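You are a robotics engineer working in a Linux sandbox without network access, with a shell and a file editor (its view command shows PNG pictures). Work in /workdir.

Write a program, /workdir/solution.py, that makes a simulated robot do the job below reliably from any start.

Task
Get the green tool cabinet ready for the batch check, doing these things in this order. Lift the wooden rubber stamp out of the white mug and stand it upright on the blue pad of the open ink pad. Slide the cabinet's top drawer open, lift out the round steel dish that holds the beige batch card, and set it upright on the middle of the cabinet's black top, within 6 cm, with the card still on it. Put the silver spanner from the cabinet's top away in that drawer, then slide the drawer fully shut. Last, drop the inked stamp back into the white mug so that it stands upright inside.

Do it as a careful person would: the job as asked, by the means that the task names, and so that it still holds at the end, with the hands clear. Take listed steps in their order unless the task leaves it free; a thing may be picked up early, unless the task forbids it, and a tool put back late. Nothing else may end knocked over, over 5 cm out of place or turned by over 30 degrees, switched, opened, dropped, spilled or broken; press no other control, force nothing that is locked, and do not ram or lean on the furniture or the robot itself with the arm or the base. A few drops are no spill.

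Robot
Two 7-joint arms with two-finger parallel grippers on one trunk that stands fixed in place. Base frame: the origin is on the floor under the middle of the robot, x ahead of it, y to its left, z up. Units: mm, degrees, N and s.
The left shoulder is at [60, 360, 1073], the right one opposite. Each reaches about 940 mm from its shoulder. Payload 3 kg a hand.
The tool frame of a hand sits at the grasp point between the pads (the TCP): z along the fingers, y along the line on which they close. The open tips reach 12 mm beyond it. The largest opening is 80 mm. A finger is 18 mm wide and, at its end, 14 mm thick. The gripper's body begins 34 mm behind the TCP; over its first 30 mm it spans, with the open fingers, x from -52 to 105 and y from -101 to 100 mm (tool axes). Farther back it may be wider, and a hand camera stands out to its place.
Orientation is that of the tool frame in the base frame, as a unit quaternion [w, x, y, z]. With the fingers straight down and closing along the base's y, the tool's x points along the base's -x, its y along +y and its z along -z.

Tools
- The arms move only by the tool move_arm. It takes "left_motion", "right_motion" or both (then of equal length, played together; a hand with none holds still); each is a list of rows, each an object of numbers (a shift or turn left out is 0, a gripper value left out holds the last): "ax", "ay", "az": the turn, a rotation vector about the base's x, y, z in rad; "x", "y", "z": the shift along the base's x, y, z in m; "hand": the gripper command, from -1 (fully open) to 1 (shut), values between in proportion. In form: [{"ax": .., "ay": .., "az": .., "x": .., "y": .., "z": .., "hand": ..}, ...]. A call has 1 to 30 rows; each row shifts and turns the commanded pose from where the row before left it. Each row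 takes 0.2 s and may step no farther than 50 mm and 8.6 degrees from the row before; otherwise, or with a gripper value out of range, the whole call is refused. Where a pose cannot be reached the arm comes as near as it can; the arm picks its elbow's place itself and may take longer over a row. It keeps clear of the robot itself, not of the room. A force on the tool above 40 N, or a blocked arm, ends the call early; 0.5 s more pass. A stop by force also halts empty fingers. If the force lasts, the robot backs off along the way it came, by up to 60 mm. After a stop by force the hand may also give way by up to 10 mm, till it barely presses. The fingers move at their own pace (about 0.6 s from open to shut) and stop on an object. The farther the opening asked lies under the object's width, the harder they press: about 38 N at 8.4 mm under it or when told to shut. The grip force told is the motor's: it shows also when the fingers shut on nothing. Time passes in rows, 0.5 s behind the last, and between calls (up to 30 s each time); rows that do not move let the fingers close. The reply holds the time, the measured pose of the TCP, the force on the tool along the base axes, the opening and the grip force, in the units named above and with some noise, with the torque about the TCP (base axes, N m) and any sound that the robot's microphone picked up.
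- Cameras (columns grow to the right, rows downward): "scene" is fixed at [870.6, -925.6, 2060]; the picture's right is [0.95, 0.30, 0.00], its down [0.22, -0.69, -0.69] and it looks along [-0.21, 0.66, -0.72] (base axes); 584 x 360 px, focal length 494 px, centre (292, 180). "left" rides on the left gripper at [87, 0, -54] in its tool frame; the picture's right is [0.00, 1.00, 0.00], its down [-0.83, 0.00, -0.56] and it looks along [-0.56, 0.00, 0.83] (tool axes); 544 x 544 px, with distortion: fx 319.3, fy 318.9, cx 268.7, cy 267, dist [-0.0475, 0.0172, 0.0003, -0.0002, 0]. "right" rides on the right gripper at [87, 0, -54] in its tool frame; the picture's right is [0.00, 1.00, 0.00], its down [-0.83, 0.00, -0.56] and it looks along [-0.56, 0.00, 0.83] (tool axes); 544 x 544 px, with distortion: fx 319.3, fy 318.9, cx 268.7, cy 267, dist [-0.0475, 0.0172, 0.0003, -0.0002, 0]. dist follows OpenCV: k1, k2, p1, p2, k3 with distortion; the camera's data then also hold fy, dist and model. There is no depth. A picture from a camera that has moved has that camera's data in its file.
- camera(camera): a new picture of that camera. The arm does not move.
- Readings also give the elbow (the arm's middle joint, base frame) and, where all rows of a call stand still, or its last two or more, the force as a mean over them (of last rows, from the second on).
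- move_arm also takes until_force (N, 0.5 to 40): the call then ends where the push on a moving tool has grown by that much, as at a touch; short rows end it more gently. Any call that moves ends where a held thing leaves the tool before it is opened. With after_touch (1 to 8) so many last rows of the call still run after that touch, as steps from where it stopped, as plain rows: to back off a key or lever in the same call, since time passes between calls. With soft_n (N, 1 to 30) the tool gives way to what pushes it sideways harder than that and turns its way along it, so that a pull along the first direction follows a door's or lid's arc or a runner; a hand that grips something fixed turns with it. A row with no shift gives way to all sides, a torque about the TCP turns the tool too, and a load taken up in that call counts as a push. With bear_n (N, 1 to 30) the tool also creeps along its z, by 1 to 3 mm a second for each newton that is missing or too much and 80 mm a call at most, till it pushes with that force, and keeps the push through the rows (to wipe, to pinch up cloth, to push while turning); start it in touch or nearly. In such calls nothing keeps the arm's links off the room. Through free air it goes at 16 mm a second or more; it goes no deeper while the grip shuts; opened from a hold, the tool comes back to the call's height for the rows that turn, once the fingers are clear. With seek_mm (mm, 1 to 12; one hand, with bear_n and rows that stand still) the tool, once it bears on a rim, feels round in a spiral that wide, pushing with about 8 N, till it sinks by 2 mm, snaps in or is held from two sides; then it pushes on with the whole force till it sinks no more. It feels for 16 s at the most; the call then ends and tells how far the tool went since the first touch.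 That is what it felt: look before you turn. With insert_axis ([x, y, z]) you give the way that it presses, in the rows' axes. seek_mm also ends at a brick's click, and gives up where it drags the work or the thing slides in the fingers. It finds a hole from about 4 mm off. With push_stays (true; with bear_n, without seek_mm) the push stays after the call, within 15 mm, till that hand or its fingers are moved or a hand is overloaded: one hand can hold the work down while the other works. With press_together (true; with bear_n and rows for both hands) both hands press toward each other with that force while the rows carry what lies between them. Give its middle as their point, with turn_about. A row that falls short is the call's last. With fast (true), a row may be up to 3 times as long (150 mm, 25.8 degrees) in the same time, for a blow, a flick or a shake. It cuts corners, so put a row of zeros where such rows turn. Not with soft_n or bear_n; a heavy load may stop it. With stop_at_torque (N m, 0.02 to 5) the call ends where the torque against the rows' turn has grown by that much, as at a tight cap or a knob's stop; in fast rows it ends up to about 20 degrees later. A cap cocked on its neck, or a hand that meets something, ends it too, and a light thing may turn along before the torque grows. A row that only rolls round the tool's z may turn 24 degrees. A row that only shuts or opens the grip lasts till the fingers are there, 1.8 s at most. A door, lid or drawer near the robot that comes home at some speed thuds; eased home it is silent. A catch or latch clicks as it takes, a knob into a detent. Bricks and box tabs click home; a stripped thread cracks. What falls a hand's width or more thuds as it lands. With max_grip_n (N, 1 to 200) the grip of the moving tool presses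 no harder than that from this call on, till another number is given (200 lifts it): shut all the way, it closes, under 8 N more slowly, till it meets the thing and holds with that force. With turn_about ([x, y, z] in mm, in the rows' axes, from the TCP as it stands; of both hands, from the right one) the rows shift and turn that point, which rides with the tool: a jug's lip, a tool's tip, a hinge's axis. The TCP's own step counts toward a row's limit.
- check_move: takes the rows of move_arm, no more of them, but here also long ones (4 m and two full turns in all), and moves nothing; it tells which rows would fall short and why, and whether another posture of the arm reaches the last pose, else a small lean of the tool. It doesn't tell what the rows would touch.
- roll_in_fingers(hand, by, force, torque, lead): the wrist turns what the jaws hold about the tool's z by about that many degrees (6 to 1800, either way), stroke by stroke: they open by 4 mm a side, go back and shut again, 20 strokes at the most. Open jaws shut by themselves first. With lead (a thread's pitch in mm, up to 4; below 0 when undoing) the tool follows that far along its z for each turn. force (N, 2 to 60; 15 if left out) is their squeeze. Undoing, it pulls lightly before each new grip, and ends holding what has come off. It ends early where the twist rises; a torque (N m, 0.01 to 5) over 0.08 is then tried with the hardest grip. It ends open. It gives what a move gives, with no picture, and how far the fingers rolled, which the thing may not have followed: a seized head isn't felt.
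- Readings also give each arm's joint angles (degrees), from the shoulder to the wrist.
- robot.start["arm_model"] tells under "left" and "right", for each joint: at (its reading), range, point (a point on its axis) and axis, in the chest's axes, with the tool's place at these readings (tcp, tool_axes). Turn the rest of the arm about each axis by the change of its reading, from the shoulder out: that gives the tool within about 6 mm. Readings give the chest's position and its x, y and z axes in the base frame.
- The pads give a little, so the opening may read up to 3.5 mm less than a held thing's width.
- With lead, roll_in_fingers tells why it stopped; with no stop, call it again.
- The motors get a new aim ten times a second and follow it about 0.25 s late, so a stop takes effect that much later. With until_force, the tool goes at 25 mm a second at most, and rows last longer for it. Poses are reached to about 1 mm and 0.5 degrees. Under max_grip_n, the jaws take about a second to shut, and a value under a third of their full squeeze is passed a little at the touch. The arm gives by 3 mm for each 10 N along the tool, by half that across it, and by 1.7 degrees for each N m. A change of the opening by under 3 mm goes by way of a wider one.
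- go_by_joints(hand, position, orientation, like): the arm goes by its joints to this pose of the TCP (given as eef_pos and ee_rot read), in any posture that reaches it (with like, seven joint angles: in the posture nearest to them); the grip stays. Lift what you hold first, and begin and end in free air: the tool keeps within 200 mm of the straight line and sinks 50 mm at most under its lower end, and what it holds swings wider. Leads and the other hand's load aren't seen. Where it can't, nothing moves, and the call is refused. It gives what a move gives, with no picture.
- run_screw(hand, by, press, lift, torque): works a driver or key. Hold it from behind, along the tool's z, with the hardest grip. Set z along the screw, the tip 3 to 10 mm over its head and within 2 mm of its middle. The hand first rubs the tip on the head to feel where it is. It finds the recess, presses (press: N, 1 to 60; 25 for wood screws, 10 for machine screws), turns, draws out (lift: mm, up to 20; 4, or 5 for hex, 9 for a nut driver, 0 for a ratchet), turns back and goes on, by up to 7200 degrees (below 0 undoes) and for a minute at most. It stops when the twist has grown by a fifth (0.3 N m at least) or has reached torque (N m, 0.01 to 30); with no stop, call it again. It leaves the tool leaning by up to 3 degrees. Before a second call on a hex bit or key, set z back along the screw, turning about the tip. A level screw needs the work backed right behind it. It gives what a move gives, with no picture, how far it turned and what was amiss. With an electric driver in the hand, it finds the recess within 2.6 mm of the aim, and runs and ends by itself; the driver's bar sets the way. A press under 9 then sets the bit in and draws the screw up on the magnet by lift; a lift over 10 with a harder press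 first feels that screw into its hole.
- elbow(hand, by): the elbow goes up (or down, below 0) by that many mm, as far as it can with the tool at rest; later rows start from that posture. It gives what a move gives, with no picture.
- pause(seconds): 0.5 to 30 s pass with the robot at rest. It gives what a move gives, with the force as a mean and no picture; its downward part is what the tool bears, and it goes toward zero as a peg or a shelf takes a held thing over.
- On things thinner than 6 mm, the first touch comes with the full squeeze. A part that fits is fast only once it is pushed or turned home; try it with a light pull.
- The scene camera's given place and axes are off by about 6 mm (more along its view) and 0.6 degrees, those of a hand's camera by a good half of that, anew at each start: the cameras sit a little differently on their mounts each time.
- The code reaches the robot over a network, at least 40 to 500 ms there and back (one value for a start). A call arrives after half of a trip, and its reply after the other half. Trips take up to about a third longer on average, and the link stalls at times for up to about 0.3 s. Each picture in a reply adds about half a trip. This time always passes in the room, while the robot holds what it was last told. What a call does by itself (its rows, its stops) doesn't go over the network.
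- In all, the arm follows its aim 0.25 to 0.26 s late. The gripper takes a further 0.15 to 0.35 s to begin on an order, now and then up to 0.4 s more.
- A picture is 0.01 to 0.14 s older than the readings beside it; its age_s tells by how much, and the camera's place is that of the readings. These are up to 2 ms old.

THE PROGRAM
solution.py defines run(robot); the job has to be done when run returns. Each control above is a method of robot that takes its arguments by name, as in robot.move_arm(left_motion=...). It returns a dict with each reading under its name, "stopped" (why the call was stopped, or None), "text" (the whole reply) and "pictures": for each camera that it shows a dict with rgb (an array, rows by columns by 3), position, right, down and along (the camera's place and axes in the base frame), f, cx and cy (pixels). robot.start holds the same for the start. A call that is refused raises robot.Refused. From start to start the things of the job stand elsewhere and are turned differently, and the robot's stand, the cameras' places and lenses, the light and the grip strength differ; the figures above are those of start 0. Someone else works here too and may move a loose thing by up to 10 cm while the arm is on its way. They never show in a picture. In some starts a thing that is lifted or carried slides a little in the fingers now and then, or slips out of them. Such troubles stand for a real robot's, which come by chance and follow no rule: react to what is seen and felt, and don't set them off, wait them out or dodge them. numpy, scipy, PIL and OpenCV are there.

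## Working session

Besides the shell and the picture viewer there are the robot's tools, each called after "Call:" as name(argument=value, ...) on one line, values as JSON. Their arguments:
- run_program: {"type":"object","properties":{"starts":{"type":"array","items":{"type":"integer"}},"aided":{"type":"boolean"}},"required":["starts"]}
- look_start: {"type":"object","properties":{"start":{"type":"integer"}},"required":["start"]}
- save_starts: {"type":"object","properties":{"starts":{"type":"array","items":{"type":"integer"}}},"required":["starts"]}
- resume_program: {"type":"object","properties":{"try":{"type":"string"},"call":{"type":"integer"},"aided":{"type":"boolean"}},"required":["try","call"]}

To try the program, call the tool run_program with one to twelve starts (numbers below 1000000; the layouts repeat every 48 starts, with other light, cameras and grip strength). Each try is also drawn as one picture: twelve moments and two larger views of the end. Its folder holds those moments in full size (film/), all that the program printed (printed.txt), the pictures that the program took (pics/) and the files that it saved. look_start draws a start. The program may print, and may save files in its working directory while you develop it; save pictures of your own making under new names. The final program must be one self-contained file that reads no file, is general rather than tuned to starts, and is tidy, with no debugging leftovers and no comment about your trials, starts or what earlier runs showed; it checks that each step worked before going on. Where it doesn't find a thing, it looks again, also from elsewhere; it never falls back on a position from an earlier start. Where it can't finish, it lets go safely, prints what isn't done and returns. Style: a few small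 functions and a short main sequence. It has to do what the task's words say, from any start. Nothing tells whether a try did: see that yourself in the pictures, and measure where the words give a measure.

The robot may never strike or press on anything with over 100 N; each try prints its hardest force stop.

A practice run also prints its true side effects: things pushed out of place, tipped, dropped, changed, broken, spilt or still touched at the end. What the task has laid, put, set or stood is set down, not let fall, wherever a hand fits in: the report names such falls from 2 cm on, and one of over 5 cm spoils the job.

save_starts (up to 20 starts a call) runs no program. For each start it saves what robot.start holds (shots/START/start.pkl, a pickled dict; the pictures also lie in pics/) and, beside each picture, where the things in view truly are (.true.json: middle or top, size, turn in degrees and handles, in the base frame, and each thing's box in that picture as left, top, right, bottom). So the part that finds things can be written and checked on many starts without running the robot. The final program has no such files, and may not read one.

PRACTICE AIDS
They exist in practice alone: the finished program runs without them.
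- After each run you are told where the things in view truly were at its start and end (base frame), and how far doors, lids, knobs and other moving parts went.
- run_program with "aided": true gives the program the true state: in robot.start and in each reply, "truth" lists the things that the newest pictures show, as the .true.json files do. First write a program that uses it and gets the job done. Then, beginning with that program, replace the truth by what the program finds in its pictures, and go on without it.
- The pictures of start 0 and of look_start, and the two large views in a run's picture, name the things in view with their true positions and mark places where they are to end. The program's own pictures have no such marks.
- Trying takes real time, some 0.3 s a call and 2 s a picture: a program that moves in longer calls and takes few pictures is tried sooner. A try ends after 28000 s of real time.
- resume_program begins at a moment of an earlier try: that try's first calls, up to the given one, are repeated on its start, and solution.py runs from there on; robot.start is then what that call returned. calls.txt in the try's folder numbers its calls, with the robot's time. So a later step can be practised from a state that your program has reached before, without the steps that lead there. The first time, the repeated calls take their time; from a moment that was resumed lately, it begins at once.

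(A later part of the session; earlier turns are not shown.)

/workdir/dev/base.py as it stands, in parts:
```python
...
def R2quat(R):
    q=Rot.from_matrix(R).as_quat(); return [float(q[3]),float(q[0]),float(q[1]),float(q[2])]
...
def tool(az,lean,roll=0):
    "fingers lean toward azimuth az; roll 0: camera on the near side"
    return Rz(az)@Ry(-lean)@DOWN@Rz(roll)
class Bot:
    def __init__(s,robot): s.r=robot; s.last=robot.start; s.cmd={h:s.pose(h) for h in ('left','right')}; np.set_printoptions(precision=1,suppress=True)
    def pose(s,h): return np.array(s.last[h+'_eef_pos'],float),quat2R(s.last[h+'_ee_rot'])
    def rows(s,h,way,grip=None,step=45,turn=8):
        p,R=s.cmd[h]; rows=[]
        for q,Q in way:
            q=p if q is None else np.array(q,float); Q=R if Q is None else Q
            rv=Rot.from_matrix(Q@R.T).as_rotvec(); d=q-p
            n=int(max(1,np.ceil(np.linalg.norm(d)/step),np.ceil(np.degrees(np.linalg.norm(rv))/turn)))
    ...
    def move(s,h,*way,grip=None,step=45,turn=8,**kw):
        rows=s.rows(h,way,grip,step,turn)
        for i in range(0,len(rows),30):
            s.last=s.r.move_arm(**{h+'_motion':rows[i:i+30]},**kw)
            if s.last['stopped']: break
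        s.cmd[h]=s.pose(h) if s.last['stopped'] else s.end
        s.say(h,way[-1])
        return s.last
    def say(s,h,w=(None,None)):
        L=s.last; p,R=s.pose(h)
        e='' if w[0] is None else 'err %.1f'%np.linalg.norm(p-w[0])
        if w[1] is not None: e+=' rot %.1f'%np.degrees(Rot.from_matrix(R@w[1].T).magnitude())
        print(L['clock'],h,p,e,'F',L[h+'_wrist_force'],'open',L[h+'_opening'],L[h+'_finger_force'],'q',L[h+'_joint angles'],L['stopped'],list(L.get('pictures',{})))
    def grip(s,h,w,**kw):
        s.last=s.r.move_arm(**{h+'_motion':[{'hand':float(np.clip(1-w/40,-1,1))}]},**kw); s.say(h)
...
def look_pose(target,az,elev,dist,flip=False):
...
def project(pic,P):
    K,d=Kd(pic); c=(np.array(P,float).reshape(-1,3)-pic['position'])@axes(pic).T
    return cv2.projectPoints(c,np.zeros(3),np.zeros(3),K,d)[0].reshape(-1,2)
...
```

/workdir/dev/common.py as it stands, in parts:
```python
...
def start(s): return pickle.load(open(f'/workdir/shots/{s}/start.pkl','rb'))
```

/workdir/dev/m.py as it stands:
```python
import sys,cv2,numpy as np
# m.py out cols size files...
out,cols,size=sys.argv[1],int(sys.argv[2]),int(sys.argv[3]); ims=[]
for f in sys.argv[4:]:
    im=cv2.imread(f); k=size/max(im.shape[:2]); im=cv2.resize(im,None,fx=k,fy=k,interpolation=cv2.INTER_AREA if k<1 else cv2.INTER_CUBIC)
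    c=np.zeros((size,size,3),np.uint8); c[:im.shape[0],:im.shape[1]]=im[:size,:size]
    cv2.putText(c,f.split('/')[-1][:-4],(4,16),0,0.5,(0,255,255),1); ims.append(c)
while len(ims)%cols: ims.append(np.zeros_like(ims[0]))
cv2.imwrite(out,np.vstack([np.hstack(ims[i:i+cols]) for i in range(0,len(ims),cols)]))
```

View /workdir/dev/v.png

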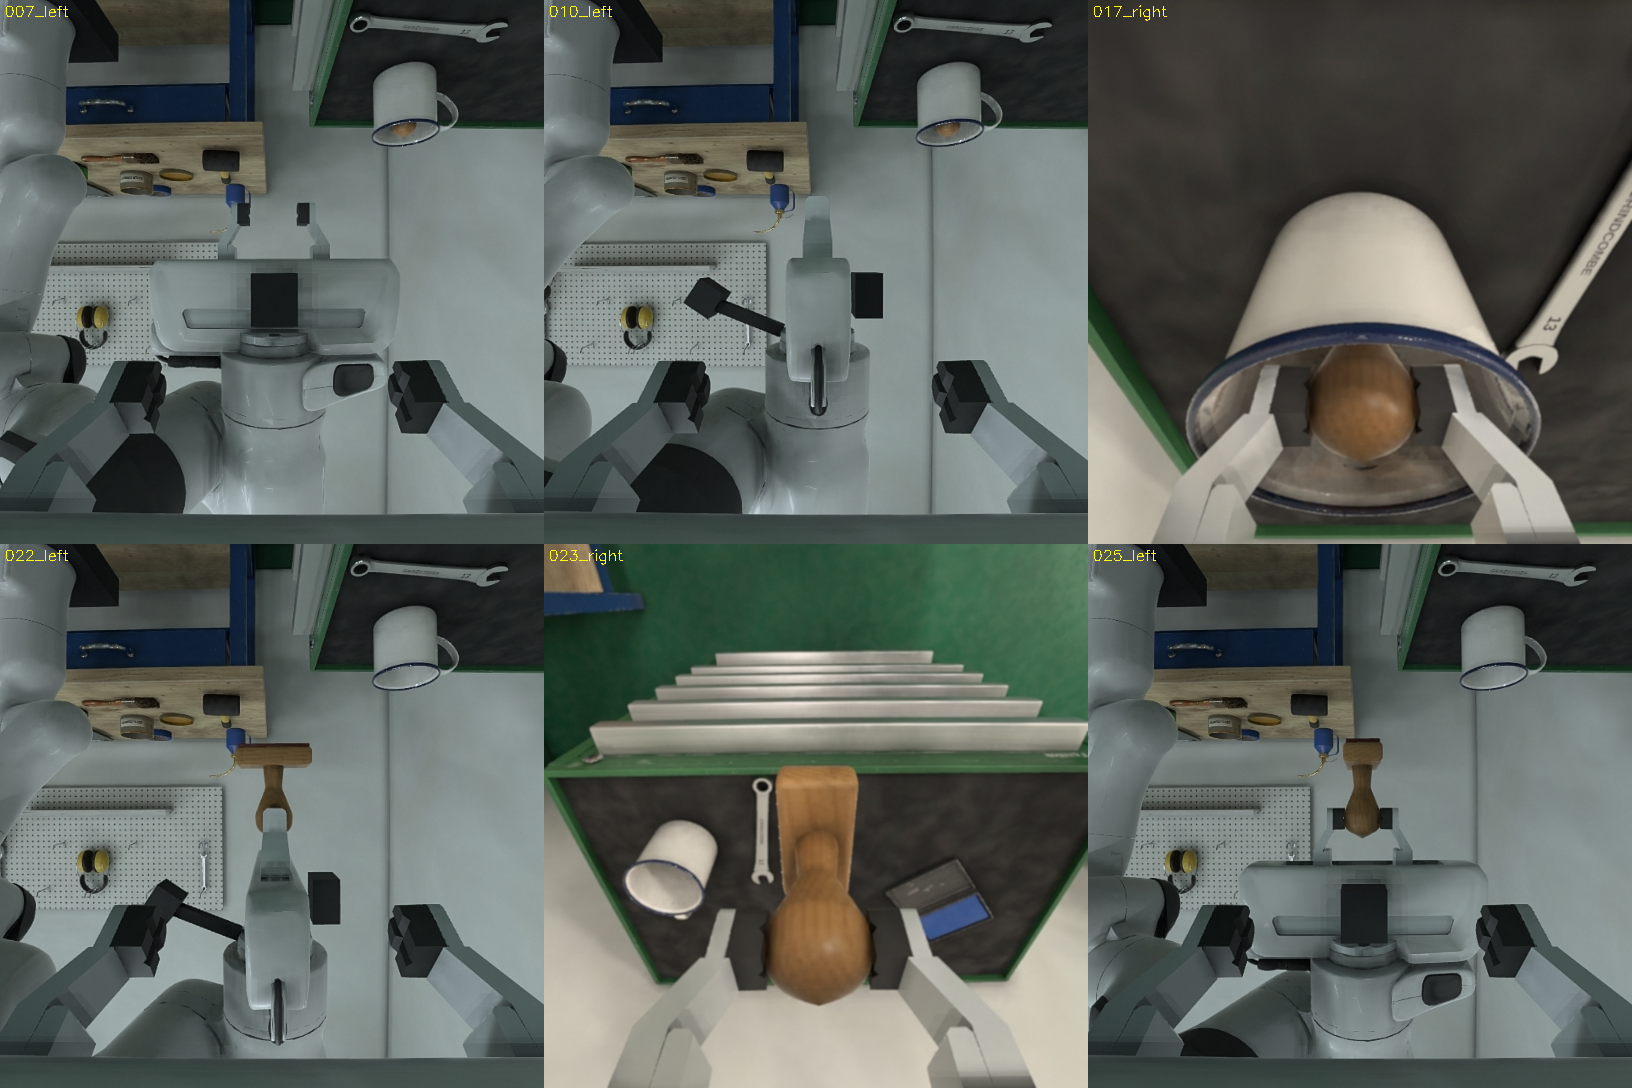

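```bash
cd /workdir/dev; cat > geo.py <<'E'
from base import *
ims=[]
for n,P,w in [('a0',(519.5,-30.1,1179.3),60),('a1',(519.6,-31,1179.7),115),('a4',(519.5,-31.3,1229.9),45),('a6',(520,-30.9,1229.8),45)]:
    pic=pickle.load(open(f'../runs/006_start4/{n}.pkl','rb'))[0]
    k=3.6; xs=np.arange(-w,min(w,65),1/k); zs=np.arange(130,-75,-1/k)
    X,Z=np.meshgrid(xs,zs); Q=np.stack([P[0]+X,0*X+P[1],P[2]+Z],-1)
    px=project(pic,Q).reshape(*X.shape,2).astype(np.float32)
    im=cv2.remap(pic['rgb'][:,:,::-1],px[...,0],px[...,1],cv2.INTER_CUBIC)
    im=np.clip(im*1.5,0,255).astype(np.uint8); o=im.copy()
    for x in range(-110,70,10):
        c=int((x+w)*k); cv2.line(o,(c,0),(c,2000),(0,255,255) if x else (0,0,255))
        if x%20==0: cv2.putText(im,str(x),(c-8,12),0,.4,(0,0,255))
    for z in range(-70,130,10):
        c=int((130-z)*k); cv2.line(o,(0,c),(2000,c),(0,255,255) if z else (0,0,255)); cv2.putText(im,str(z),(0,c),0,.4,(0,0,255))
    ims.append(cv2.addWeighted(im,.75,o,.25,0))
cv2.imwrite('v.png',np.hstack(ims))
E
python3 geo.py
```

```text
(no output)
```

View /workdir/dev/v.png

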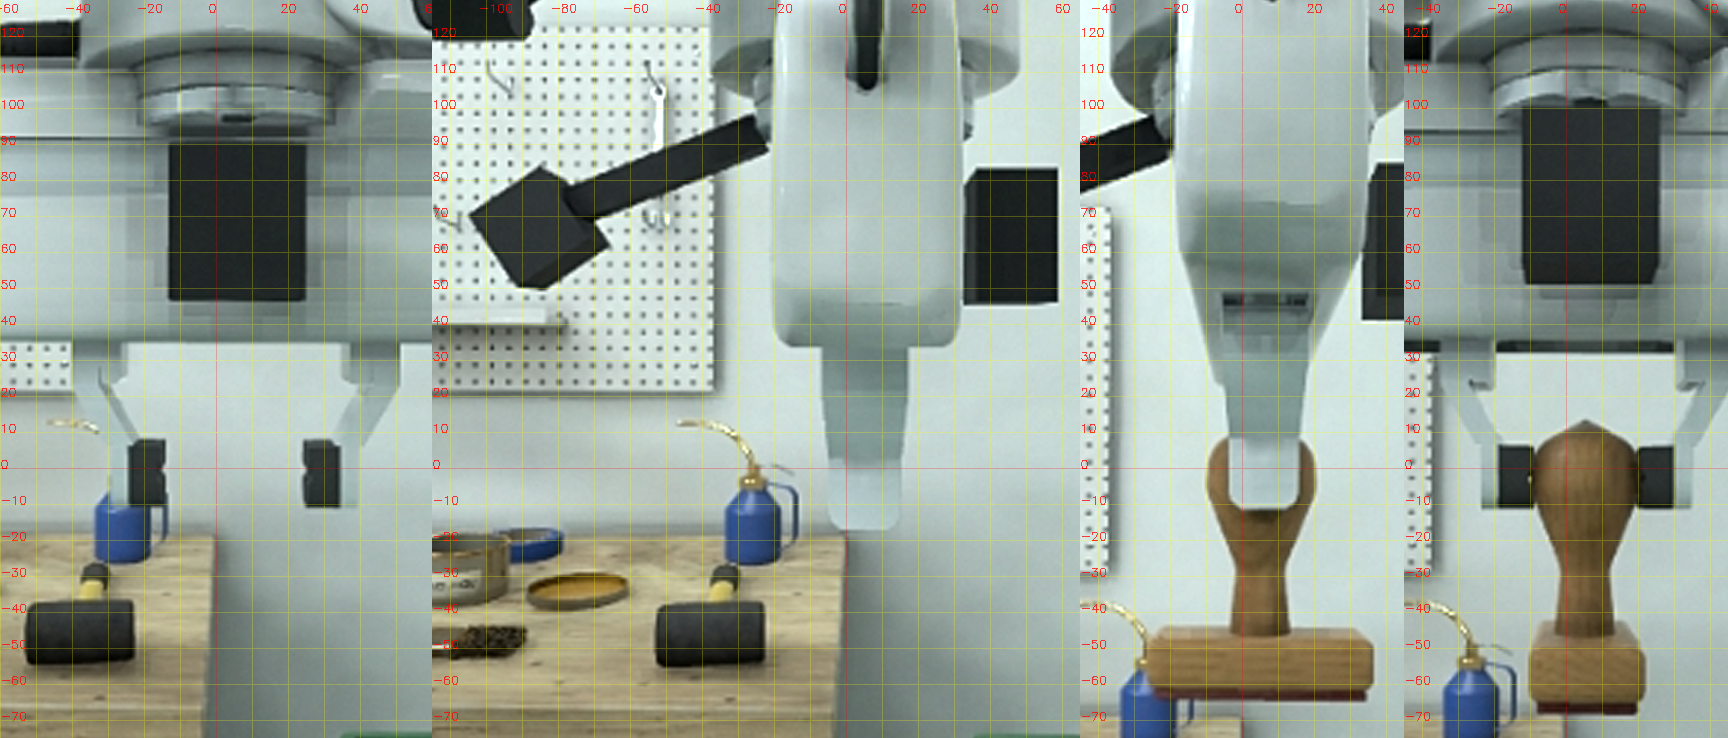

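```bash
cd /workdir
python3 - <<'E'
s=open('dev/base.py').read()
s=s.replace("s.pose(h) if s.last['stopped'] else s.end","s.pose(h) if s.last['stopped'] or 'out of reach' in s.last['text'] else s.end")
s=s.replace("        print(L['clock'],h","        log(L['clock'],h")
s=s.replace("L['stopped'],list(L.get('pictures',{})))","(L['stopped'] or '')[:90],[l[:200] for l in L['text'].split('\\n') if 'reach' in l or 'sound' in l])")
s=s.replace("class Bot:","def log(*a): print(*a,file=open('log.txt','a'))\nclass Bot:")
open('dev/base.py','w').write(s)
E
cat > dev/ex4.py <<'E'
def run(robot):
    b=Bot(robot)
    T={t['name']:t for t in robot.start['truth']}
    hd=np.array(T['top tool cabinet drawer']['handles'][0])+[0,0,4]; u=-np.array(T['top tool cabinet drawer']['axis']); u/=np.linalg.norm(u); v=np.cross([0,0,1],u)
    az=np.degrees(np.arctan2(u[1],u[0]))
    S={'left':np.array([60,360,1073.]),'right':np.array([60,-360,1073.])}
    for h,sg in (('left',1),('right',-1)):
        b.last=robot.go_by_joints(hand=h,position=[480,sg*450,1350],orientation=R2quat(tool(sg*10,0)),like=[-10,0,0,90,0,90,0]); b.cmd[h]=b.pose(h); b.say(h)
    lim=300
    for h in S:
        d=hd-S[h]; side=max(0,abs(d@v)-313)
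        if side<60: lim=min(lim,d@u-np.sqrt(60**2-side**2))
    C=[]
    for h in S:
      for dv in (-250,-150,-50,50,150,250):
        g=hd+v*dv+u*2
        roll=90 if (S[h]-g)@v>0 else -90
        R=tool(az,90,roll)
        way=[(g-u*60+[0,0,200],tool(az,45,roll)),(g-u*60,R),(g,R),(g-u*lim/2,R),(g-u*lim,R),(g-u*(lim+30),R)]
        r=robot.check_move(**{h+'_motion':b.rows(h,way,step=1000,turn=170)})
        ds=[np.linalg.norm(g-u*(207+k)-S[h]) for k in np.linspace(0,lim,5)]
        do=min(np.linalg.norm(g-u*(207+k)-S['left' if h=='right' else 'right']) for k in np.linspace(0,lim,5))
        log(h,dv,roll,int(min(ds)),int(max(ds)),int(do),r['text'][:150])
        if 'every row' in r['text']: C.append((max(abs(d-480) for d in ds),h,dv,roll))
    _,h,dv,roll=min(C); log('chosen',h,dv,roll,lim)
    R=tool(az,90,roll); g=hd+v*dv+u*2
    b.move(h,(g-u*60+[0,0,200],tool(az,45,roll)),(g-u*60,R),grip=50)
    b.move(h,(g,R))
    b.grip(h,0)
    b.move(h,(g-u*(lim-50),R),step=20)
    b.move(h,(g-u*lim,R),until_force=8)
    log('opened',(g-b.pose(h)[0])@u)
    r=robot.camera(camera='scene'); T={t['name']:t for t in r['truth']}
    if 'steel parts dish' in T:
        d=np.array(T['steel parts dish']['centre'])-T['tool cabinet top']['top']
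        log('dish',d@u+T['top tool cabinet drawer']['now'],d@v,T['steel parts dish']['yaw']-az)
E
cat dev/base.py dev/ex4.py > solution.py
```

```text
(no output)
```

Call:
run_program(starts=[0,10,19,23,40,41,47,7], aided=true)

```text
start 0: the program ran to its end; ended at 21 s after 20 calls; force stops 0; side effects: cabinet drawer6 is still touched; picture: runs/007_start0/film.png
truly, at the start (base frame, mm): rubber stamp middle [875.0, -45.0, 1003.0], turned 45.0 degrees; ink pad top [627.0, 349.0, 974.0], turned -160.0 degrees; top tool cabinet drawer middle [685.0, 49.0, 872.0], slid to 0.0 (shut 0.0, open 375.0); tool cabinet top top [755.0, 119.0, 960.0], turned -45.0 degrees; spanner middle [742.0, -94.0, 964.0], turned -62.0 degrees; enamel mug middle [885.0, -34.0, 1000.0], turned 45.0 degrees
truly, at the end (base frame, mm): rubber stamp middle [875.0, -45.0, 1003.0], turned 45.0 degrees; ink pad top [627.0, 349.0, 974.0], turned -160.0 degrees; top tool cabinet drawer middle [475.0, -162.0, 872.0], slid to 297.9 (shut 0.0, open 375.0); steel parts dish middle [563.0, -321.0, 870.0], turned -51.0 degrees; tool cabinet top top [755.0, 119.0, 960.0], turned -45.0 degrees; spanner middle [742.0, -94.0, 964.0], turned -62.0 degrees; top tool cabinet drawer inside top [538.0, -98.0, 852.0], turned -45.0 degrees; enamel mug middle [885.0, -34.0, 1000.0], turned 45.0 degrees; batch card middle [563.0, -321.0, 866.0], turned -51.0 degrees; ink pad middle [639.0, 315.0, 968.0], turned -160.0 degrees
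truly, parts that move: top tool cabinet drawer slides from 0 (shut) to 375 (open) mm: 0 at the start, 0 to 297.9 on the way, 297.9 at the end; second tool cabinet drawer slides from 0 (shut) to 375 (open) mm: 0 at the start, 0 to 0 on the way, 0 at the end; third tool cabinet drawer slides from 0 (shut) to 375 (open) mm: 0 at the start, 0 to 0 on the way, 0 at the end; fourth tool cabinet drawer slides from 0 (shut) to 375 (open) mm: 0 at the start, 0 to 0 on the way, 0 at the end

start 10: the program ran to its end; ended at 20 s after 20 calls; force stops 0; side effects: cabinet drawer6 is still touched; picture: runs/007_start10/film.png
truly, at the start (base frame, mm): rubber stamp middle [717.0, 414.0, 1003.0], turned 45.0 degrees; ink pad top [433.0, 681.0, 974.0], turned -144.0 degrees; top tool cabinet drawer middle [579.0, 509.0, 872.0], slid to 0.0 (shut 0.0, open 375.0); tool cabinet top top [649.0, 578.0, 960.0], turned -45.0 degrees; spanner middle [529.0, 438.0, 964.0], turned 134.0 degrees; enamel mug middle [728.0, 425.0, 1000.0], turned 45.0 degrees; ink pad middle [454.0, 652.0, 968.0], turned -144.0 degrees
truly, at the end (base frame, mm): rubber stamp middle [717.0, 414.0, 1003.0], turned 45.0 degrees; ink pad top [433.0, 681.0, 974.0], turned -144.0 degrees; top tool cabinet drawer middle [416.0, 345.0, 872.0], slid to 230.8 (shut 0.0, open 375.0); steel parts dish middle [268.0, 428.0, 870.0], turned -56.0 degrees; tool cabinet top top [649.0, 578.0, 960.0], turned -45.0 degrees; spanner middle [529.0, 438.0, 964.0], turned 134.0 degrees; top tool cabinet drawer inside top [480.0, 409.0, 852.0], turned -45.0 degrees; enamel mug middle [728.0, 425.0, 1000.0], turned 45.0 degrees; batch card middle [268.0, 428.0, 866.0], turned -56.0 degrees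; second tool cabinet drawer middle [579.0, 509.0, 779.0], slid to 0.0 (shut 0.0, open 375.0)
truly, parts that move: top tool cabinet drawer slides from 0 (shut) to 375 (open) mm: 0 at the start, 0 to 230.8 on the way, 230.8 at the end; second tool cabinet drawer slides from 0 (shut) to 375 (open) mm: 0 at the start, 0 to 0 on the way, 0 at the end; third tool cabinet drawer slides from 0 (shut) to 375 (open) mm: 0 at the start, 0 to 0 on the way, 0 at the end; fourth tool cabinet drawer slides from 0 (shut) to 375 (open) mm: 0 at the start, 0 to 0 on the way, 0 at the end

start 19: the program ran to its end; ended at 27 s after 20 calls; force stops 0; side effects: cabinet drawer6 is still touched; picture: runs/007_start19/film.png
truly, at the start (base frame, mm): rubber stamp middle [791.0, 340.0, 1003.0], turned 45.0 degrees; ink pad top [705.0, 738.0, 974.0], turned 117.0 degrees; top tool cabinet drawer middle [685.0, 402.0, 872.0], slid to 0.0 (shut 0.0, open 375.0); tool cabinet top top [755.0, 472.0, 960.0], turned -45.0 degrees; spanner middle [668.0, 527.0, 964.0], turned 41.0 degrees; enamel mug middle [802.0, 351.0, 1000.0], turned 45.0 degrees
truly, at the end (base frame, mm): rubber stamp middle [791.0, 340.0, 1003.0], turned 45.0 degrees; ink pad top [705.0, 738.0, 974.0], turned 117.0 degrees; top tool cabinet drawer middle [473.0, 190.0, 872.0], slid to 300.1 (shut 0.0, open 375.0); steel parts dish middle [612.0, 275.0, 870.0], turned -147.0 degrees; tool cabinet top top [755.0, 472.0, 960.0], turned -45.0 degrees; spanner middle [668.0, 527.0, 964.0], turned 41.0 degrees; top tool cabinet drawer inside top [537.0, 254.0, 852.0], turned -45.0 degrees; enamel mug middle [802.0, 351.0, 1000.0], turned 45.0 degrees; batch card middle [612.0, 275.0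, 866.0], turned -147.0 degrees
truly, parts that move: top tool cabinet drawer slides from 0 (shut) to 375 (open) mm: 0 at the start, 0 to 300.1 on the way, 300.1 at the end; second tool cabinet drawer slides from 0 (shut) to 375 (open) mm: 0 at the start, 0 to 0 on the way, 0 at the end; third tool cabinet drawer slides from 0 (shut) to 375 (open) mm: 0 at the start, 0 to 0 on the way, 0 at the end; fourth tool cabinet drawer slides from 0 (shut) to 375 (open) mm: 0 at the start, 0 to 0 on the way, 0 at the end

start 23: the program ran to its end; ended at 18 s after 20 calls; force stops 0; side effects: cabinet drawer6 is still touched; picture: runs/007_start23/film.png
truly, at the start (base frame, mm): rubber stamp middle [670.0, 316.0, 1003.0], turned 45.0 degrees; ink pad top [521.0, 701.0, 974.0], turned 33.0 degrees; top tool cabinet drawer middle [544.0, 473.0, 872.0], slid to 0.0 (shut 0.0, open 375.0); tool cabinet top top [614.0, 543.0, 960.0], turned -45.0 degrees; spanner middle [407.0, 551.0, 964.0], turned 146.0 degrees; enamel mug middle [680.0, 327.0, 1000.0], turned 45.0 degrees
truly, at the end (base frame, mm): rubber stamp middle [670.0, 316.0, 1003.0], turned 45.0 degrees; ink pad top [521.0, 701.0, 974.0], turned 33.0 degrees; top tool cabinet drawer middle [416.0, 345.0, 872.0], slid to 181.6 (shut 0.0, open 375.0); tool cabinet top top [614.0, 543.0, 960.0], turned -45.0 degrees; spanner middle [407.0, 551.0, 964.0], turned 146.0 degrees; enamel mug middle [680.0, 327.0, 1000.0], turned 45.0 degrees; second tool cabinet drawer middle [544.0, 473.0, 779.0], slid to 0.0 (shut 0.0, open 375.0); third tool cabinet drawer middle [544.0, 473.0, 685.0], slid to 0.0 (shut 0.0, open 375.0)
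truly, parts that move: top tool cabinet drawer slides from 0 (shut) to 375 (open) mm: 0 at the start, 0 to 181.6 on the way, 181.6 at the end; second tool cabinet drawer slides from 0 (shut) to 375 (open) mm: 0 at the start, 0 to 0 on the way, 0 at the end; third tool cabinet drawer slides from 0 (shut) to 375 (open) mm: 0 at the start, 0 to 0 on the way, 0 at the end; fourth tool cabinet drawer slides from 0 (shut) to 375 (open) mm: 0 at the start, 0 to 0 on the way, 0 at the end

start 40: the program ran to its end; ended at 22 s after 20 calls; force stops 0; side effects: cabinet drawer6 is still touched; picture: runs/007_start40/film.png
truly, at the start (base frame, mm): rubber stamp middle [955.0, -177.0, 1003.0], turned 45.0 degrees; ink pad top [876.0, 142.0, 974.0], turned 49.0 degrees; top tool cabinet drawer middle [756.0, -92.0, 872.0], slid to 0.0 (shut 0.0, open 375.0); tool cabinet top top [826.0, -23.0, 960.0], turned -45.0 degrees; spanner middle [600.0, 16.0, 964.0], turned 21.0 degrees; enamel mug middle [965.0, -166.0, 1000.0], turned 45.0 degrees
truly, at the end (base frame, mm): rubber stamp middle [955.0, -177.0, 1003.0], turned 45.0 degrees; ink pad top [876.0, 142.0, 974.0], turned 49.0 degrees; top tool cabinet drawer middle [543.0, -306.0, 872.0], slid to 301.2 (shut 0.0, open 375.0); steel parts dish middle [527.0, -128.0, 870.0], turned 45.0 degrees; tool cabinet top top [826.0, -23.0, 960.0], turned -45.0 degrees; spanner middle [600.0, 16.0, 964.0], turned 21.0 degrees; top tool cabinet drawer inside top [607.0, -242.0, 852.0], turned -45.0 degrees; enamel mug middle [965.0, -166.0, 1000.0], turned 45.0 degrees; batch card middle [527.0, -128.0, 866.0], turned 45.0 degrees
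truly, parts that move: top tool cabinet drawer slides from 0 (shut) to 375 (open) mm: 0 at the start, 0 to 301.2 on the way, 301.2 at the end; second tool cabinet drawer slides from 0 (shut) to 375 (open) mm: 0 at the start, 0 to 0 on the way, 0 at the end; third tool cabinet drawer slides from 0 (shut) to 375 (open) mm: 0 at the start, 0 to 0 on the way, 0 at the end; fourth tool cabinet drawer slides from 0 (shut) to 375 (open) mm: 0 at the start, 0 to 0 on the way, 0 at the end

start 41: the program ran to its end; ended at 18 s after 20 calls; force stops 0; side effects: cabinet drawer6 is still touched; picture: runs/007_start41/film.png
truly, at the start (base frame, mm): rubber stamp middle [718.0, 293.0, 1003.0], turned 45.0 degrees; ink pad top [621.0, 671.0, 974.0], turned 69.0 degrees; top tool cabinet drawer middle [579.0, 438.0, 872.0], slid to 0.0 (shut 0.0, open 375.0); tool cabinet top top [649.0, 508.0, 960.0], turned -45.0 degrees; spanner middle [575.0, 394.0, 964.0], turned 128.0 degrees; enamel mug middle [728.0, 304.0, 1000.0], turned 45.0 degrees
truly, at the end (base frame, mm): rubber stamp middle [718.0, 293.0, 1003.0], turned 45.0 degrees; ink pad top [621.0, 671.0, 974.0], turned 69.0 degrees; top tool cabinet drawer middle [446.0, 304.0, 872.0], slid to 189.2 (shut 0.0, open 375.0); tool cabinet top top [649.0, 508.0, 960.0], turned -45.0 degrees; spanner middle [575.0, 394.0, 964.0], turned 128.0 degrees; enamel mug middle [728.0, 304.0, 1000.0], turned 45.0 degrees; second tool cabinet drawer middle [579.0, 438.0, 779.0], slid to 0.0 (shut 0.0, open 375.0); third tool cabinet drawer middle [579.0, 438.0, 685.0], slid to 0.0 (shut 0.0, open 375.0)
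truly, parts that move: top tool cabinet drawer slides from 0 (shut) to 375 (open) mm: 0 at the start, 0 to 189.2 on the way, 189.2 at the end; second tool cabinet drawer slides from 0 (shut) to 375 (open) mm: 0 at the start, 0 to 0 on the way, 0 at the end; third tool cabinet drawer slides from 0 (shut) to 375 (open) mm: 0 at the start, 0 to 0 on the way, 0 at the end; fourth tool cabinet drawer slides from 0 (shut) to 375 (open) mm: 0 at the start, 0 to 0 on the way, 0 at the end

start 47: the program ran to its end; ended at 16 s after 20 calls; force stops 0; side effects: cabinet drawer6 is still touched; picture: runs/007_start47/film.png
truly, at the start (base frame, mm): rubber stamp middle [733.0, 450.0, 1003.0], turned 45.0 degrees; ink pad top [454.0, 728.0, 974.0], turned -113.0 degrees; top tool cabinet drawer middle [544.0, 544.0, 872.0], slid to 0.0 (shut 0.0, open 375.0); tool cabinet top top [614.0, 614.0, 960.0], turned -45.0 degrees; spanner middle [557.0, 456.0, 964.0], turned -2.0 degrees; enamel mug middle [743.0, 460.0, 1000.0], turned 45.0 degrees; ink pad middle [487.0, 714.0, 968.0], turned -113.0 degrees
truly, at the end (base frame, mm): rubber stamp middle [733.0, 450.0, 1003.0], turned 45.0 degrees; ink pad top [454.0, 728.0, 974.0], turned -113.0 degrees; top tool cabinet drawer middle [383.0, 383.0, 872.0], slid to 228.1 (shut 0.0, open 375.0); steel parts dish middle [385.0, 465.0, 870.0], turned 49.0 degrees; tool cabinet top top [614.0, 614.0, 960.0], turned -45.0 degrees; spanner middle [557.0, 456.0, 964.0], turned -2.0 degrees; enamel mug middle [743.0, 460.0, 1000.0], turned 45.0 degrees; batch card middle [385.0, 465.0, 866.0], turned 49.0 degrees; rubber mallet middle [847.0, -253.0, 929.0], turned 130.0 degrees
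truly, parts that move: top tool cabinet drawer slides from 0 (shut) to 375 (open) mm: 0 at the start, 0 to 228.1 on the way, 228.1 at the end; second tool cabinet drawer slides from 0 (shut) to 375 (open) mm: 0 at the start, 0 to 0 on the way, 0 at the end; third tool cabinet drawer slides from 0 (shut) to 375 (open) mm: 0 at the start, 0 to 0 on the way, 0 at the end; fourth tool cabinet drawer slides from 0 (shut) to 375 (open) mm: 0 at the start, 0 to 0 on the way, 0 at the end

start 7: the program ran to its end; ended at 18 s after 20 calls; force stops 0; side effects: cabinet drawer6 is still touched; picture: runs/007_start7/film.png
truly, at the start (base frame, mm): rubber stamp middle [850.0, -68.0, 1003.0], turned 0.0 degrees; ink pad top [880.0, 235.0, 974.0], turned -24.0 degrees; top tool cabinet drawer middle [819.0, 50.0, 872.0], slid to 0.0 (shut 0.0, open 375.0); tool cabinet top top [918.0, 50.0, 960.0], turned -90.0 degrees; spanner middle [748.0, 164.0, 964.0], turned 78.0 degrees; enamel mug middle [865.0, -68.0, 1000.0], turned 0.0 degrees
truly, at the end (base frame, mm): rubber stamp middle [850.0, -68.0, 1003.0], turned 0.0 degrees; ink pad top [880.0, 235.0, 974.0], turned -24.0 degrees; top tool cabinet drawer middle [520.0, 50.0, 872.0], slid to 299.4 (shut 0.0, open 375.0); steel parts dish middle [655.0, 40.0, 870.0], turned -11.0 degrees; tool cabinet top top [918.0, 50.0, 960.0], turned -90.0 degrees; spanner middle [748.0, 164.0, 964.0], turned 78.0 degrees; top tool cabinet drawer inside top [610.0, 50.0, 852.0], turned -90.0 degrees; enamel mug middle [865.0, -68.0, 1000.0], turned 0.0 degrees; batch card middle [655.0, 40.0, 866.0], turned -11.0 degrees
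truly, parts that move: top tool cabinet drawer slides from 0 (shut) to 375 (open) mm: 0 at the start, 0 to 299.4 on the way, 299.4 at the end; second tool cabinet drawer slides from 0 (shut) to 375 (open) mm: 0 at the start, 0 to 0 on the way, 0 at the end; third tool cabinet drawer slides from 0 (shut) to 375 (open) mm: 0 at the start, 0 to 0 on the way, 0 at the end; fourth tool cabinet drawer slides from 0 (shut) to 375 (open) mm: 0 at the start, 0 to 0 on the way, 0 at the end
```

```bash
cd /workdir; for s in 0 10 19 23 40 41 47 7; do echo == $s; grep -E "chosen|opened|^dish" runs/007_start$s/log.txt; grep "every row" runs/007_start$s/log.txt | cut -d' ' -f1-6 | tr '\n' ';'; echo; tail -4 runs/007_start$s/log.txt | grep -E "^[0-9]" | tail -1 | cut -c1-170; done; python3 dev/m.py dev/v.png 3 584 runs/007_start{23,41,47,10,0,40}/film/11*.png
```

```text
== 0
chosen right -250 90 300
opened 296.0149996173665
dish -148.9914857098981 -175.36248173426378 -96.0
right -250 90 437 564 937;right -150 90 347 498 840;
20.0 right [ 539.6 -452.4  916.1] err 4.1 rot 0.1 F [3.8, -0.8, 0.3] open 24.3 38.3 q [-28.7, 20.5, -6.2, 141.9, 100.6, 88.9, -72.2]  []
== 10
chosen left -150 90 249.00566337852132
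opened 230.96117574820406
dish -144.67370081005674 163.3416664540925 -101.0
left -250 90 536 555 396;left -150 90 441 464 408;left -50 90 350 378 442;right -50 -90 442 662 350;right 50 -90 495 699 264;
19.9 left [409.1 124.1 916. ] err 18.1 rot 0.4 F [3.9, -0.7, 0.0] open 23.9 24.2 q [13.1, 35.5, 50.7, 136.6, -85.8, 119.4, 75.0] stopped in row 2 (left hand): the force o
== 19
chosen left -50 90 300
opened 300.8940364075537
dish 59.683694396573856 -38.18376618407357 -192.0
left -250 90 681 708 382;left -150 90 584 615 354;left -50 90 489 526 353;left 50 90 395 440 379;left 150 90 307 363 428;right -250 90 382 651 681;right 50 -90 379 649 395;right 150 -90 428 679 307;right 250 -90 492 721 227;
26.0 left [395.1  39.2 916. ] err 1.8 rot 0.1 F [3.4, -0.1, -0.1] open 23.9 27.9 q [29.4, 39.8, 43.0, 122.8, -81.3, 121.4, 71.2]  []
== 23
chosen left -150 90 199.50818869546293
opened 181.88796513385768
left -250 90 535 555 396;left -150 90 441 464 408;left -50 90 349 378 442;right -50 -90 442 617 349;right 50 -90 495 656 264;
17.6 left [407.2 125.4 915.9] err 17.6 rot 0.6 F [0.0, 2.8, -0.7] open 24.0 22.1 q [10.5, 37.4, 53.4, 136.5, -86.2, 121.6, 75.4] stopped in row 2 (left hand): the force o
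== 40
chosen right -150 90 300
opened 299.5505335232992
dish 15.528860400634755 137.17871555019022 0.0
right -250 90 575 654 1091;right -150 90 479 573 994;right -50 90 386 497 898;right 50 90 298 432 802;
21.3 right [ 536.6 -524.4  915.9] err 0.5 rot 0.1 F [1.6, 2.3, -7.3] open 23.9 25.8 q [-33.2, 24.8, -10.0, 134.5, 94.1, 92.9, -68.7]  []
== 41
chosen left -150 90 198.80108191427644
opened 188.03979413018067
left -250 90 584 601 400;left -150 90 488 509 399;left -50 90 395 420 422;left 50 90 305 338 466;right -50 -90 422 602 395;right 50 -90 466 634 305;
18.0 left [439.7  83.2 916. ] err 10.9 rot 0.5 F [3.1, -3.0, 0.3] open 23.9 25.6 q [21.0, 37.3, 43.3, 127.4, -87.0, 117.8, 70.1] stopped in row 2 (left hand): the force o
== 47
chosen left -250 90 249.71277015970782
opened 227.70848455474606
dish -39.18636328851497 56.5685424949238 4.0
left -250 90 488 509 399;left -150 90 395 420 422;left -50 90 306 338 467;right -150 -90 422 650 395;right -50 -90 467 680 306;right 50 -90 526 722 226;
16.1 left [445.4  93.4 916. ] err 22.0 rot 0.1 F [2.2, 0.7, -0.2] open 23.8 24.0 q [22.0, 35.0, 40.6, 128.9, -86.8, 114.9, 70.0] stopped in row 2 (left hand): the force o
== 7
chosen left -50 90 300
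opened 299.7
dish 36.39999999999998 -10.0 -11.0
left -250 90 588 700 241;left -150 90 494 623 317;left -50 90 403 554 403;left 50 90 317 495 494;right -150 -90 317 495 494;right -50 -90 403 554 403;right 50 -90 494 623 317;right 150 -90 588 700 241;
17.6 left [358.3  -0.3 916.1] err 0.4 rot 0.2 F [3.3, 0.0, 2.1] open 23.5 28.5 q [33.0, 22.6, 40.9, 148.6, -111.4, 99.2, 72.0]  []
```

View /workdir/runs/007_start41/film.png

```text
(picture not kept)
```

```bash
cd /workdir; cat > dev/ex5.py <<'E'
def run(robot):
    b=Bot(robot)
    T={t['name']:t for t in robot.start['truth']}
    hd=np.array(T['top tool cabinet drawer']['handles'][0])+[0,0,4]; u=-np.array(T['top tool cabinet drawer']['axis']); u/=np.linalg.norm(u); v=np.cross([0,0,1],u)
    az=np.degrees(np.arctan2(u[1],u[0]))
    S={'left':np.array([60,360,1073.]),'right':np.array([60,-360,1073.])}
    def gj(h,p,R,like):
        b.last=robot.go_by_joints(hand=h,position=list(map(float,p)),orientation=R2quat(R),like=like); b.cmd[h]=b.pose(h); b.say(h)
    gj('left',[330,700,1400],tool(50,0),[-50,0,0,90,0,90,0])
    gj('left',[150,800,1400],tool(80,0),[-80,0,0,90,0,90,0])
    gj('right',[480,-300,1350],tool(10,0),[10,0,0,90,0,90,0])
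    lim=(hd-S['left'])@u-45
    h='right'; dv=-150 if abs((hd-S['left'])@v)>280 else -50; roll=-90
    R=tool(az,90,roll); g=hd+v*dv+u*2
    b.move(h,(g-u*60+[0,0,200],tool(az,45,roll)),(g-u*60,R),grip=50)
    b.move(h,(g,R))
    b.grip(h,0)
    b.move(h,(g-u*(lim-60),R),step=20)
    b.move(h,(g-u*lim,R),until_force=8)
    op=(g-b.pose(h)[0])@u
    log('opened',op,lim+45-op)
    b.grip(h,50)
    b.move(h,(g-u*(op+30),R),(g-u*(op+30)+[0,0,200],tool(az,45,roll)))
    for tv in (0,):
        p,R=look_pose(hd+u*120+v*tv+[0,0,-40],az+20,32,400)
        b.move(h,(p,R))
        r=robot.camera(camera=h); T={t['name']:t for t in r['truth']}
        if 'steel parts dish' in T:
            d=np.array(T['steel parts dish']['centre'])-T['tool cabinet top']['top']
            log('dish',d@u+T['top tool cabinet drawer']['now'],d@v,T['steel parts dish']['yaw']-az)
E
cat dev/base.py dev/ex5.py > solution.py
```

```text
(no output)
```

Call:
run_program(starts=[23,29,30,41], aided=true)

```text
start 23: the program ran to its end; ended at 26 s after 12 calls; force stops 0; side effects: none; picture: runs/008_start23/film.png
truly, at the start (base frame, mm): rubber stamp middle [670.0, 316.0, 1003.0], turned 45.0 degrees; ink pad top [521.0, 701.0, 974.0], turned 33.0 degrees; top tool cabinet drawer middle [544.0, 473.0, 872.0], slid to 0.0 (shut 0.0, open 375.0); tool cabinet top top [614.0, 543.0, 960.0], turned -45.0 degrees; spanner middle [407.0, 551.0, 964.0], turned 146.0 degrees; enamel mug middle [680.0, 327.0, 1000.0], turned 45.0 degrees
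truly, at the end (base frame, mm): rubber stamp middle [670.0, 316.0, 1003.0], turned 45.0 degrees; ink pad top [521.0, 701.0, 974.0], turned 33.0 degrees; top tool cabinet drawer middle [408.0, 337.0, 872.0], slid to 192.0 (shut 0.0, open 375.0); tool cabinet top top [614.0, 543.0, 960.0], turned -45.0 degrees; spanner middle [407.0, 551.0, 964.0], turned 146.0 degrees; top tool cabinet drawer inside top [472.0, 401.0, 852.0], turned -45.0 degrees; enamel mug middle [680.0, 327.0, 1000.0], turned 45.0 degrees; batch card middle [611.0, 433.0, 866.0], turned 25.0 degrees; second tool cabinet drawer middle [544.0, 473.0, 779.0], slid to 0.0 (shut 0.0, open 375.0)
truly, parts that move: top tool cabinet drawer slides from 0 (shut) to 375 (open) mm: 0 at the start, 0 to 192.1 on the way, 192 at the end; second tool cabinet drawer slides from 0 (shut) to 375 (open) mm: 0 at the start, 0 to 0 on the way, 0 at the end; third tool cabinet drawer slides from 0 (shut) to 375 (open) mm: 0 at the start, 0 to 0 on the way, 0 at the end; fourth tool cabinet drawer slides from 0 (shut) to 375 (open) mm: 0 at the start, 0 to 0 on the way, 0 at the end

start 29: the program ran to its end; ended at 25 s after 12 calls; force stops 0; side effects: none; picture: runs/008_start29/film.png
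truly, at the start (base frame, mm): rubber stamp middle [686.0, 375.0, 1003.0], turned 45.0 degrees; ink pad top [624.0, 750.0, 974.0], turned 74.0 degrees; top tool cabinet drawer middle [544.0, 473.0, 872.0], slid to 0.0 (shut 0.0, open 375.0); tool cabinet top top [614.0, 543.0, 960.0], turned -45.0 degrees; spanner middle [550.0, 365.0, 964.0], turned 115.0 degrees; enamel mug middle [697.0, 385.0, 1000.0], turned 45.0 degrees
truly, at the end (base frame, mm): rubber stamp middle [686.0, 375.0, 1003.0], turned 45.0 degrees; ink pad top [624.0, 750.0, 974.0], turned 74.0 degrees; top tool cabinet drawer middle [408.0, 337.0, 872.0], slid to 192.1 (shut 0.0, open 375.0); steel parts dish middle [493.0, 326.0, 870.0], turned 152.0 degrees; tool cabinet top top [614.0, 543.0, 960.0], turned -45.0 degrees; spanner middle [550.0, 365.0, 964.0], turned 115.0 degrees; top tool cabinet drawer inside top [472.0, 401.0, 852.0], turned -45.0 degrees; enamel mug middle [697.0, 385.0, 1000.0], turned 45.0 degrees; batch card middle [493.0, 326.0, 866.0], turned 152.0 degrees; second tool cabinet drawer middle [544.0, 473.0, 779.0], slid to 0.0 (shut 0.0, open 375.0)
truly, parts that move: top tool cabinet drawer slides from 0 (shut) to 375 (open) mm: 0 at the start, 0 to 192.3 on the way, 192.1 at the end; second tool cabinet drawer slides from 0 (shut) to 375 (open) mm: 0 at the start, 0 to 0 on the way, 0 at the end; third tool cabinet drawer slides from 0 (shut) to 375 (open) mm: 0 at the start, 0 to 0 on the way, 0 at the end; fourth tool cabinet drawer slides from 0 (shut) to 375 (open) mm: 0 at the start, 0 to 0 on the way, 0 at the end

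start 30: the program ran to its end; ended at 27 s after 12 calls; force stops 0; side effects: none; picture: runs/008_start30/film.png
truly, at the start (base frame, mm): rubber stamp middle [692.0, 439.0, 1003.0], turned 45.0 degrees; ink pad top [588.0, 854.0, 974.0], turned -164.0 degrees; top tool cabinet drawer middle [579.0, 508.0, 872.0], slid to 0.0 (shut 0.0, open 375.0); tool cabinet top top [649.0, 578.0, 960.0], turned -45.0 degrees; spanner middle [521.0, 464.0, 964.0], turned -46.0 degrees; enamel mug middle [703.0, 450.0, 1000.0], turned 45.0 degrees
truly, at the end (base frame, mm): rubber stamp middle [692.0, 439.0, 1003.0], turned 45.0 degrees; ink pad top [588.0, 854.0, 974.0], turned -164.0 degrees; top tool cabinet drawer middle [408.0, 337.0, 872.0], slid to 242.1 (shut 0.0, open 375.0); steel parts dish middle [589.0, 247.0, 870.0], turned -139.0 degrees; tool cabinet top top [649.0, 578.0, 960.0], turned -45.0 degrees; spanner middle [521.0, 464.0, 964.0], turned -46.0 degrees; top tool cabinet drawer inside top [472.0, 401.0, 852.0], turned -45.0 degrees; enamel mug middle [703.0, 450.0, 1000.0], turned 45.0 degrees; batch card middle [589.0, 247.0, 866.0], turned -139.0 degrees; second tool cabinet drawer middle [579.0, 508.0, 779.0], slid to 0.0 (shut 0.0, open 375.0)
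truly, parts that move: top tool cabinet drawer slides from 0 (shut) to 375 (open) mm: 0 at the start, 0 to 242.2 on the way, 242.1 at the end; second tool cabinet drawer slides from 0 (shut) to 375 (open) mm: 0 at the start, 0 to 0 on the way, 0 at the end; third tool cabinet drawer slides from 0 (shut) to 375 (open) mm: 0 at the start, 0 to 0 on the way, 0 at the end; fourth tool cabinet drawer slides from 0 (shut) to 375 (open) mm: 0 at the start, 0 to 0 on the way, 0 at the end

start 41: the program ran to its end; ended at 24 s after 12 calls; force stops 0; side effects: none; picture: runs/008_start41/film.png
truly, at the start (base frame, mm): rubber stamp middle [718.0, 293.0, 1003.0], turned 45.0 degrees; ink pad top [621.0, 671.0, 974.0], turned 69.0 degrees; top tool cabinet drawer middle [579.0, 438.0, 872.0], slid to 0.0 (shut 0.0, open 375.0); tool cabinet top top [649.0, 508.0, 960.0], turned -45.0 degrees; spanner middle [575.0, 394.0, 964.0], turned 128.0 degrees; enamel mug middle [728.0, 304.0, 1000.0], turned 45.0 degrees
truly, at the end (base frame, mm): rubber stamp middle [718.0, 293.0, 1003.0], turned 45.0 degrees; ink pad top [621.0, 671.0, 974.0], turned 69.0 degrees; top tool cabinet drawer middle [579.0, 438.0, 872.0], slid to 0.0 (shut 0.0, open 375.0); tool cabinet top top [649.0, 508.0, 960.0], turned -45.0 degrees; spanner middle [575.0, 394.0, 964.0], turned 128.0 degrees; enamel mug middle [728.0, 304.0, 1000.0], turned 45.0 degrees; second tool cabinet drawer middle [579.0, 438.0, 779.0], slid to 0.0 (shut 0.0, open 375.0)
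truly, parts that move: top tool cabinet drawer slides from 0 (shut) to 375 (open) mm: 0 at the start, 0 to 0 on the way, 0 at the end; second tool cabinet drawer slides from 0 (shut) to 375 (open) mm: 0 at the start, 0 to 0 on the way, 0 at the end; third tool cabinet drawer slides from 0 (shut) to 375 (open) mm: 0 at the start, 0 to 0 on the way, 0 at the end
```

```bash
cd /workdir; for s in 23 29 30; do grep -E "chosen|opened|^dish" runs/008_start$s/log.txt; done; cut -c1-250 runs/008_start41/log.txt; python3 dev/m.py dev/v.png 3 544 runs/008_start{23,29,30}/pics/01*right.png
```

```text
opened 192.35314549541863 67.1550432000443
opened 192.98954159848654 66.5186470969764
dish -46.902092041053095 -67.88225099390857 107.0
opened 242.4163056034262 66.58935777509512
dish -34.378751443940104 -191.6259377015544 -184.0
2.4 left [ 329.8  700.2 1400.1]  F [0.1, 0.4, 0.7] open 80.1 0.1 q [-54.0, -12.3, 1.8, 82.5, 0.7, 109.9, -1.9]  []
4.0 left [ 148.8  799.4 1400.5]  F [-0.3, -1.3, 0.2] open 80.1 0.1 q [-76.7, -9.8, -1.6, 79.8, -0.1, 109.9, 1.5]  []
6.0 right [ 479.4 -300.5 1350.3]  F [0.4, -0.1, 0.0] open 80.0 0.0 q [9.0, -18.8, -0.7, 97.1, -0.2, 101.6, -1.6]  []
13.5 right [529.6 176.5 982.7] err 66.7 rot 15.4 F [0.5, 0.2, -0.4] open 49.8 0.0 q [-56.8, -98.8, 93.6, 113.5, 163.8, 38.2, -159.3]  ['right hand out of reach, approached as far as the arm can: row 22 (row 22: joint 2, 5 at its end (1 is at the shou
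14.4 right [530.2 178.4 981.9] err 87.0 rot 15.5 F [0.1, 0.5, -0.8] open 49.8 0.1 q [-57.0, -98.8, 93.6, 113.1, 163.8, 38.0, -159.2]  ['right hand out of reach, approached as far as the arm can: row 1 (row 1: joint 2, 5 at its end (1 is at the should
16.2 right [530.7 178.5 982. ]  F [0.8, -0.2, 0.1] open 0.2 19.7 q [-57.1, -98.9, 93.6, 113.0, 163.7, 38.0, -159.2]  []
17.1 right [528.1 176.9 980.9] err 114.7 rot 15.4 F [-0.2, 0.0, 0.1] open 0.2 19.2 q [-56.6, -98.8, 93.8, 113.3, 163.6, 37.3, -158.9]  ['right hand out of reach, approached as far as the arm can: row 1 (row 1: joint 2, 5 at its end (1 is at the shoul
18.1 right [524.4 174.1 980.1] err 163.1 rot 15.4 F [0.6, -0.1, 0.7] open 0.2 18.8 q [-55.8, -98.9, 94.0, 114.3, 163.9, 37.5, -159.0]  ['right hand out of reach, approached as far as the arm can: row 1 (row 1: joint 2, 5 at its end (1 is at the shoul
opened 63.87184335382291 194.92923856045354
19.6 right [524.5 174.1 980. ]  F [-0.5, 0.5, 0.6] open 50.3 0.0 q [-55.8, -98.9, 94.0, 114.3, 163.8, 37.5, -159.0]  []
20.5 right [523.6 173.8 979.1] err 140.0 rot 29.6 F [-0.1, 0.2, -0.2] open 50.3 0.0 q [-55.6, -99.0, 94.1, 114.5, 164.0, 37.5, -159.1]  ['right hand out of reach, approached as far as the arm can: row 1 (row 1: joint 2, 5 at its end (1 is at the shou
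23.6 right [ 448.   190.3 1074.5] err 1.3 rot 0.4 F [-1.0, 0.1, 0.6] open 50.3 0.0 q [-57.4, -49.1, 93.4, 105.9, 68.9, 60.7, -48.9]  []
```

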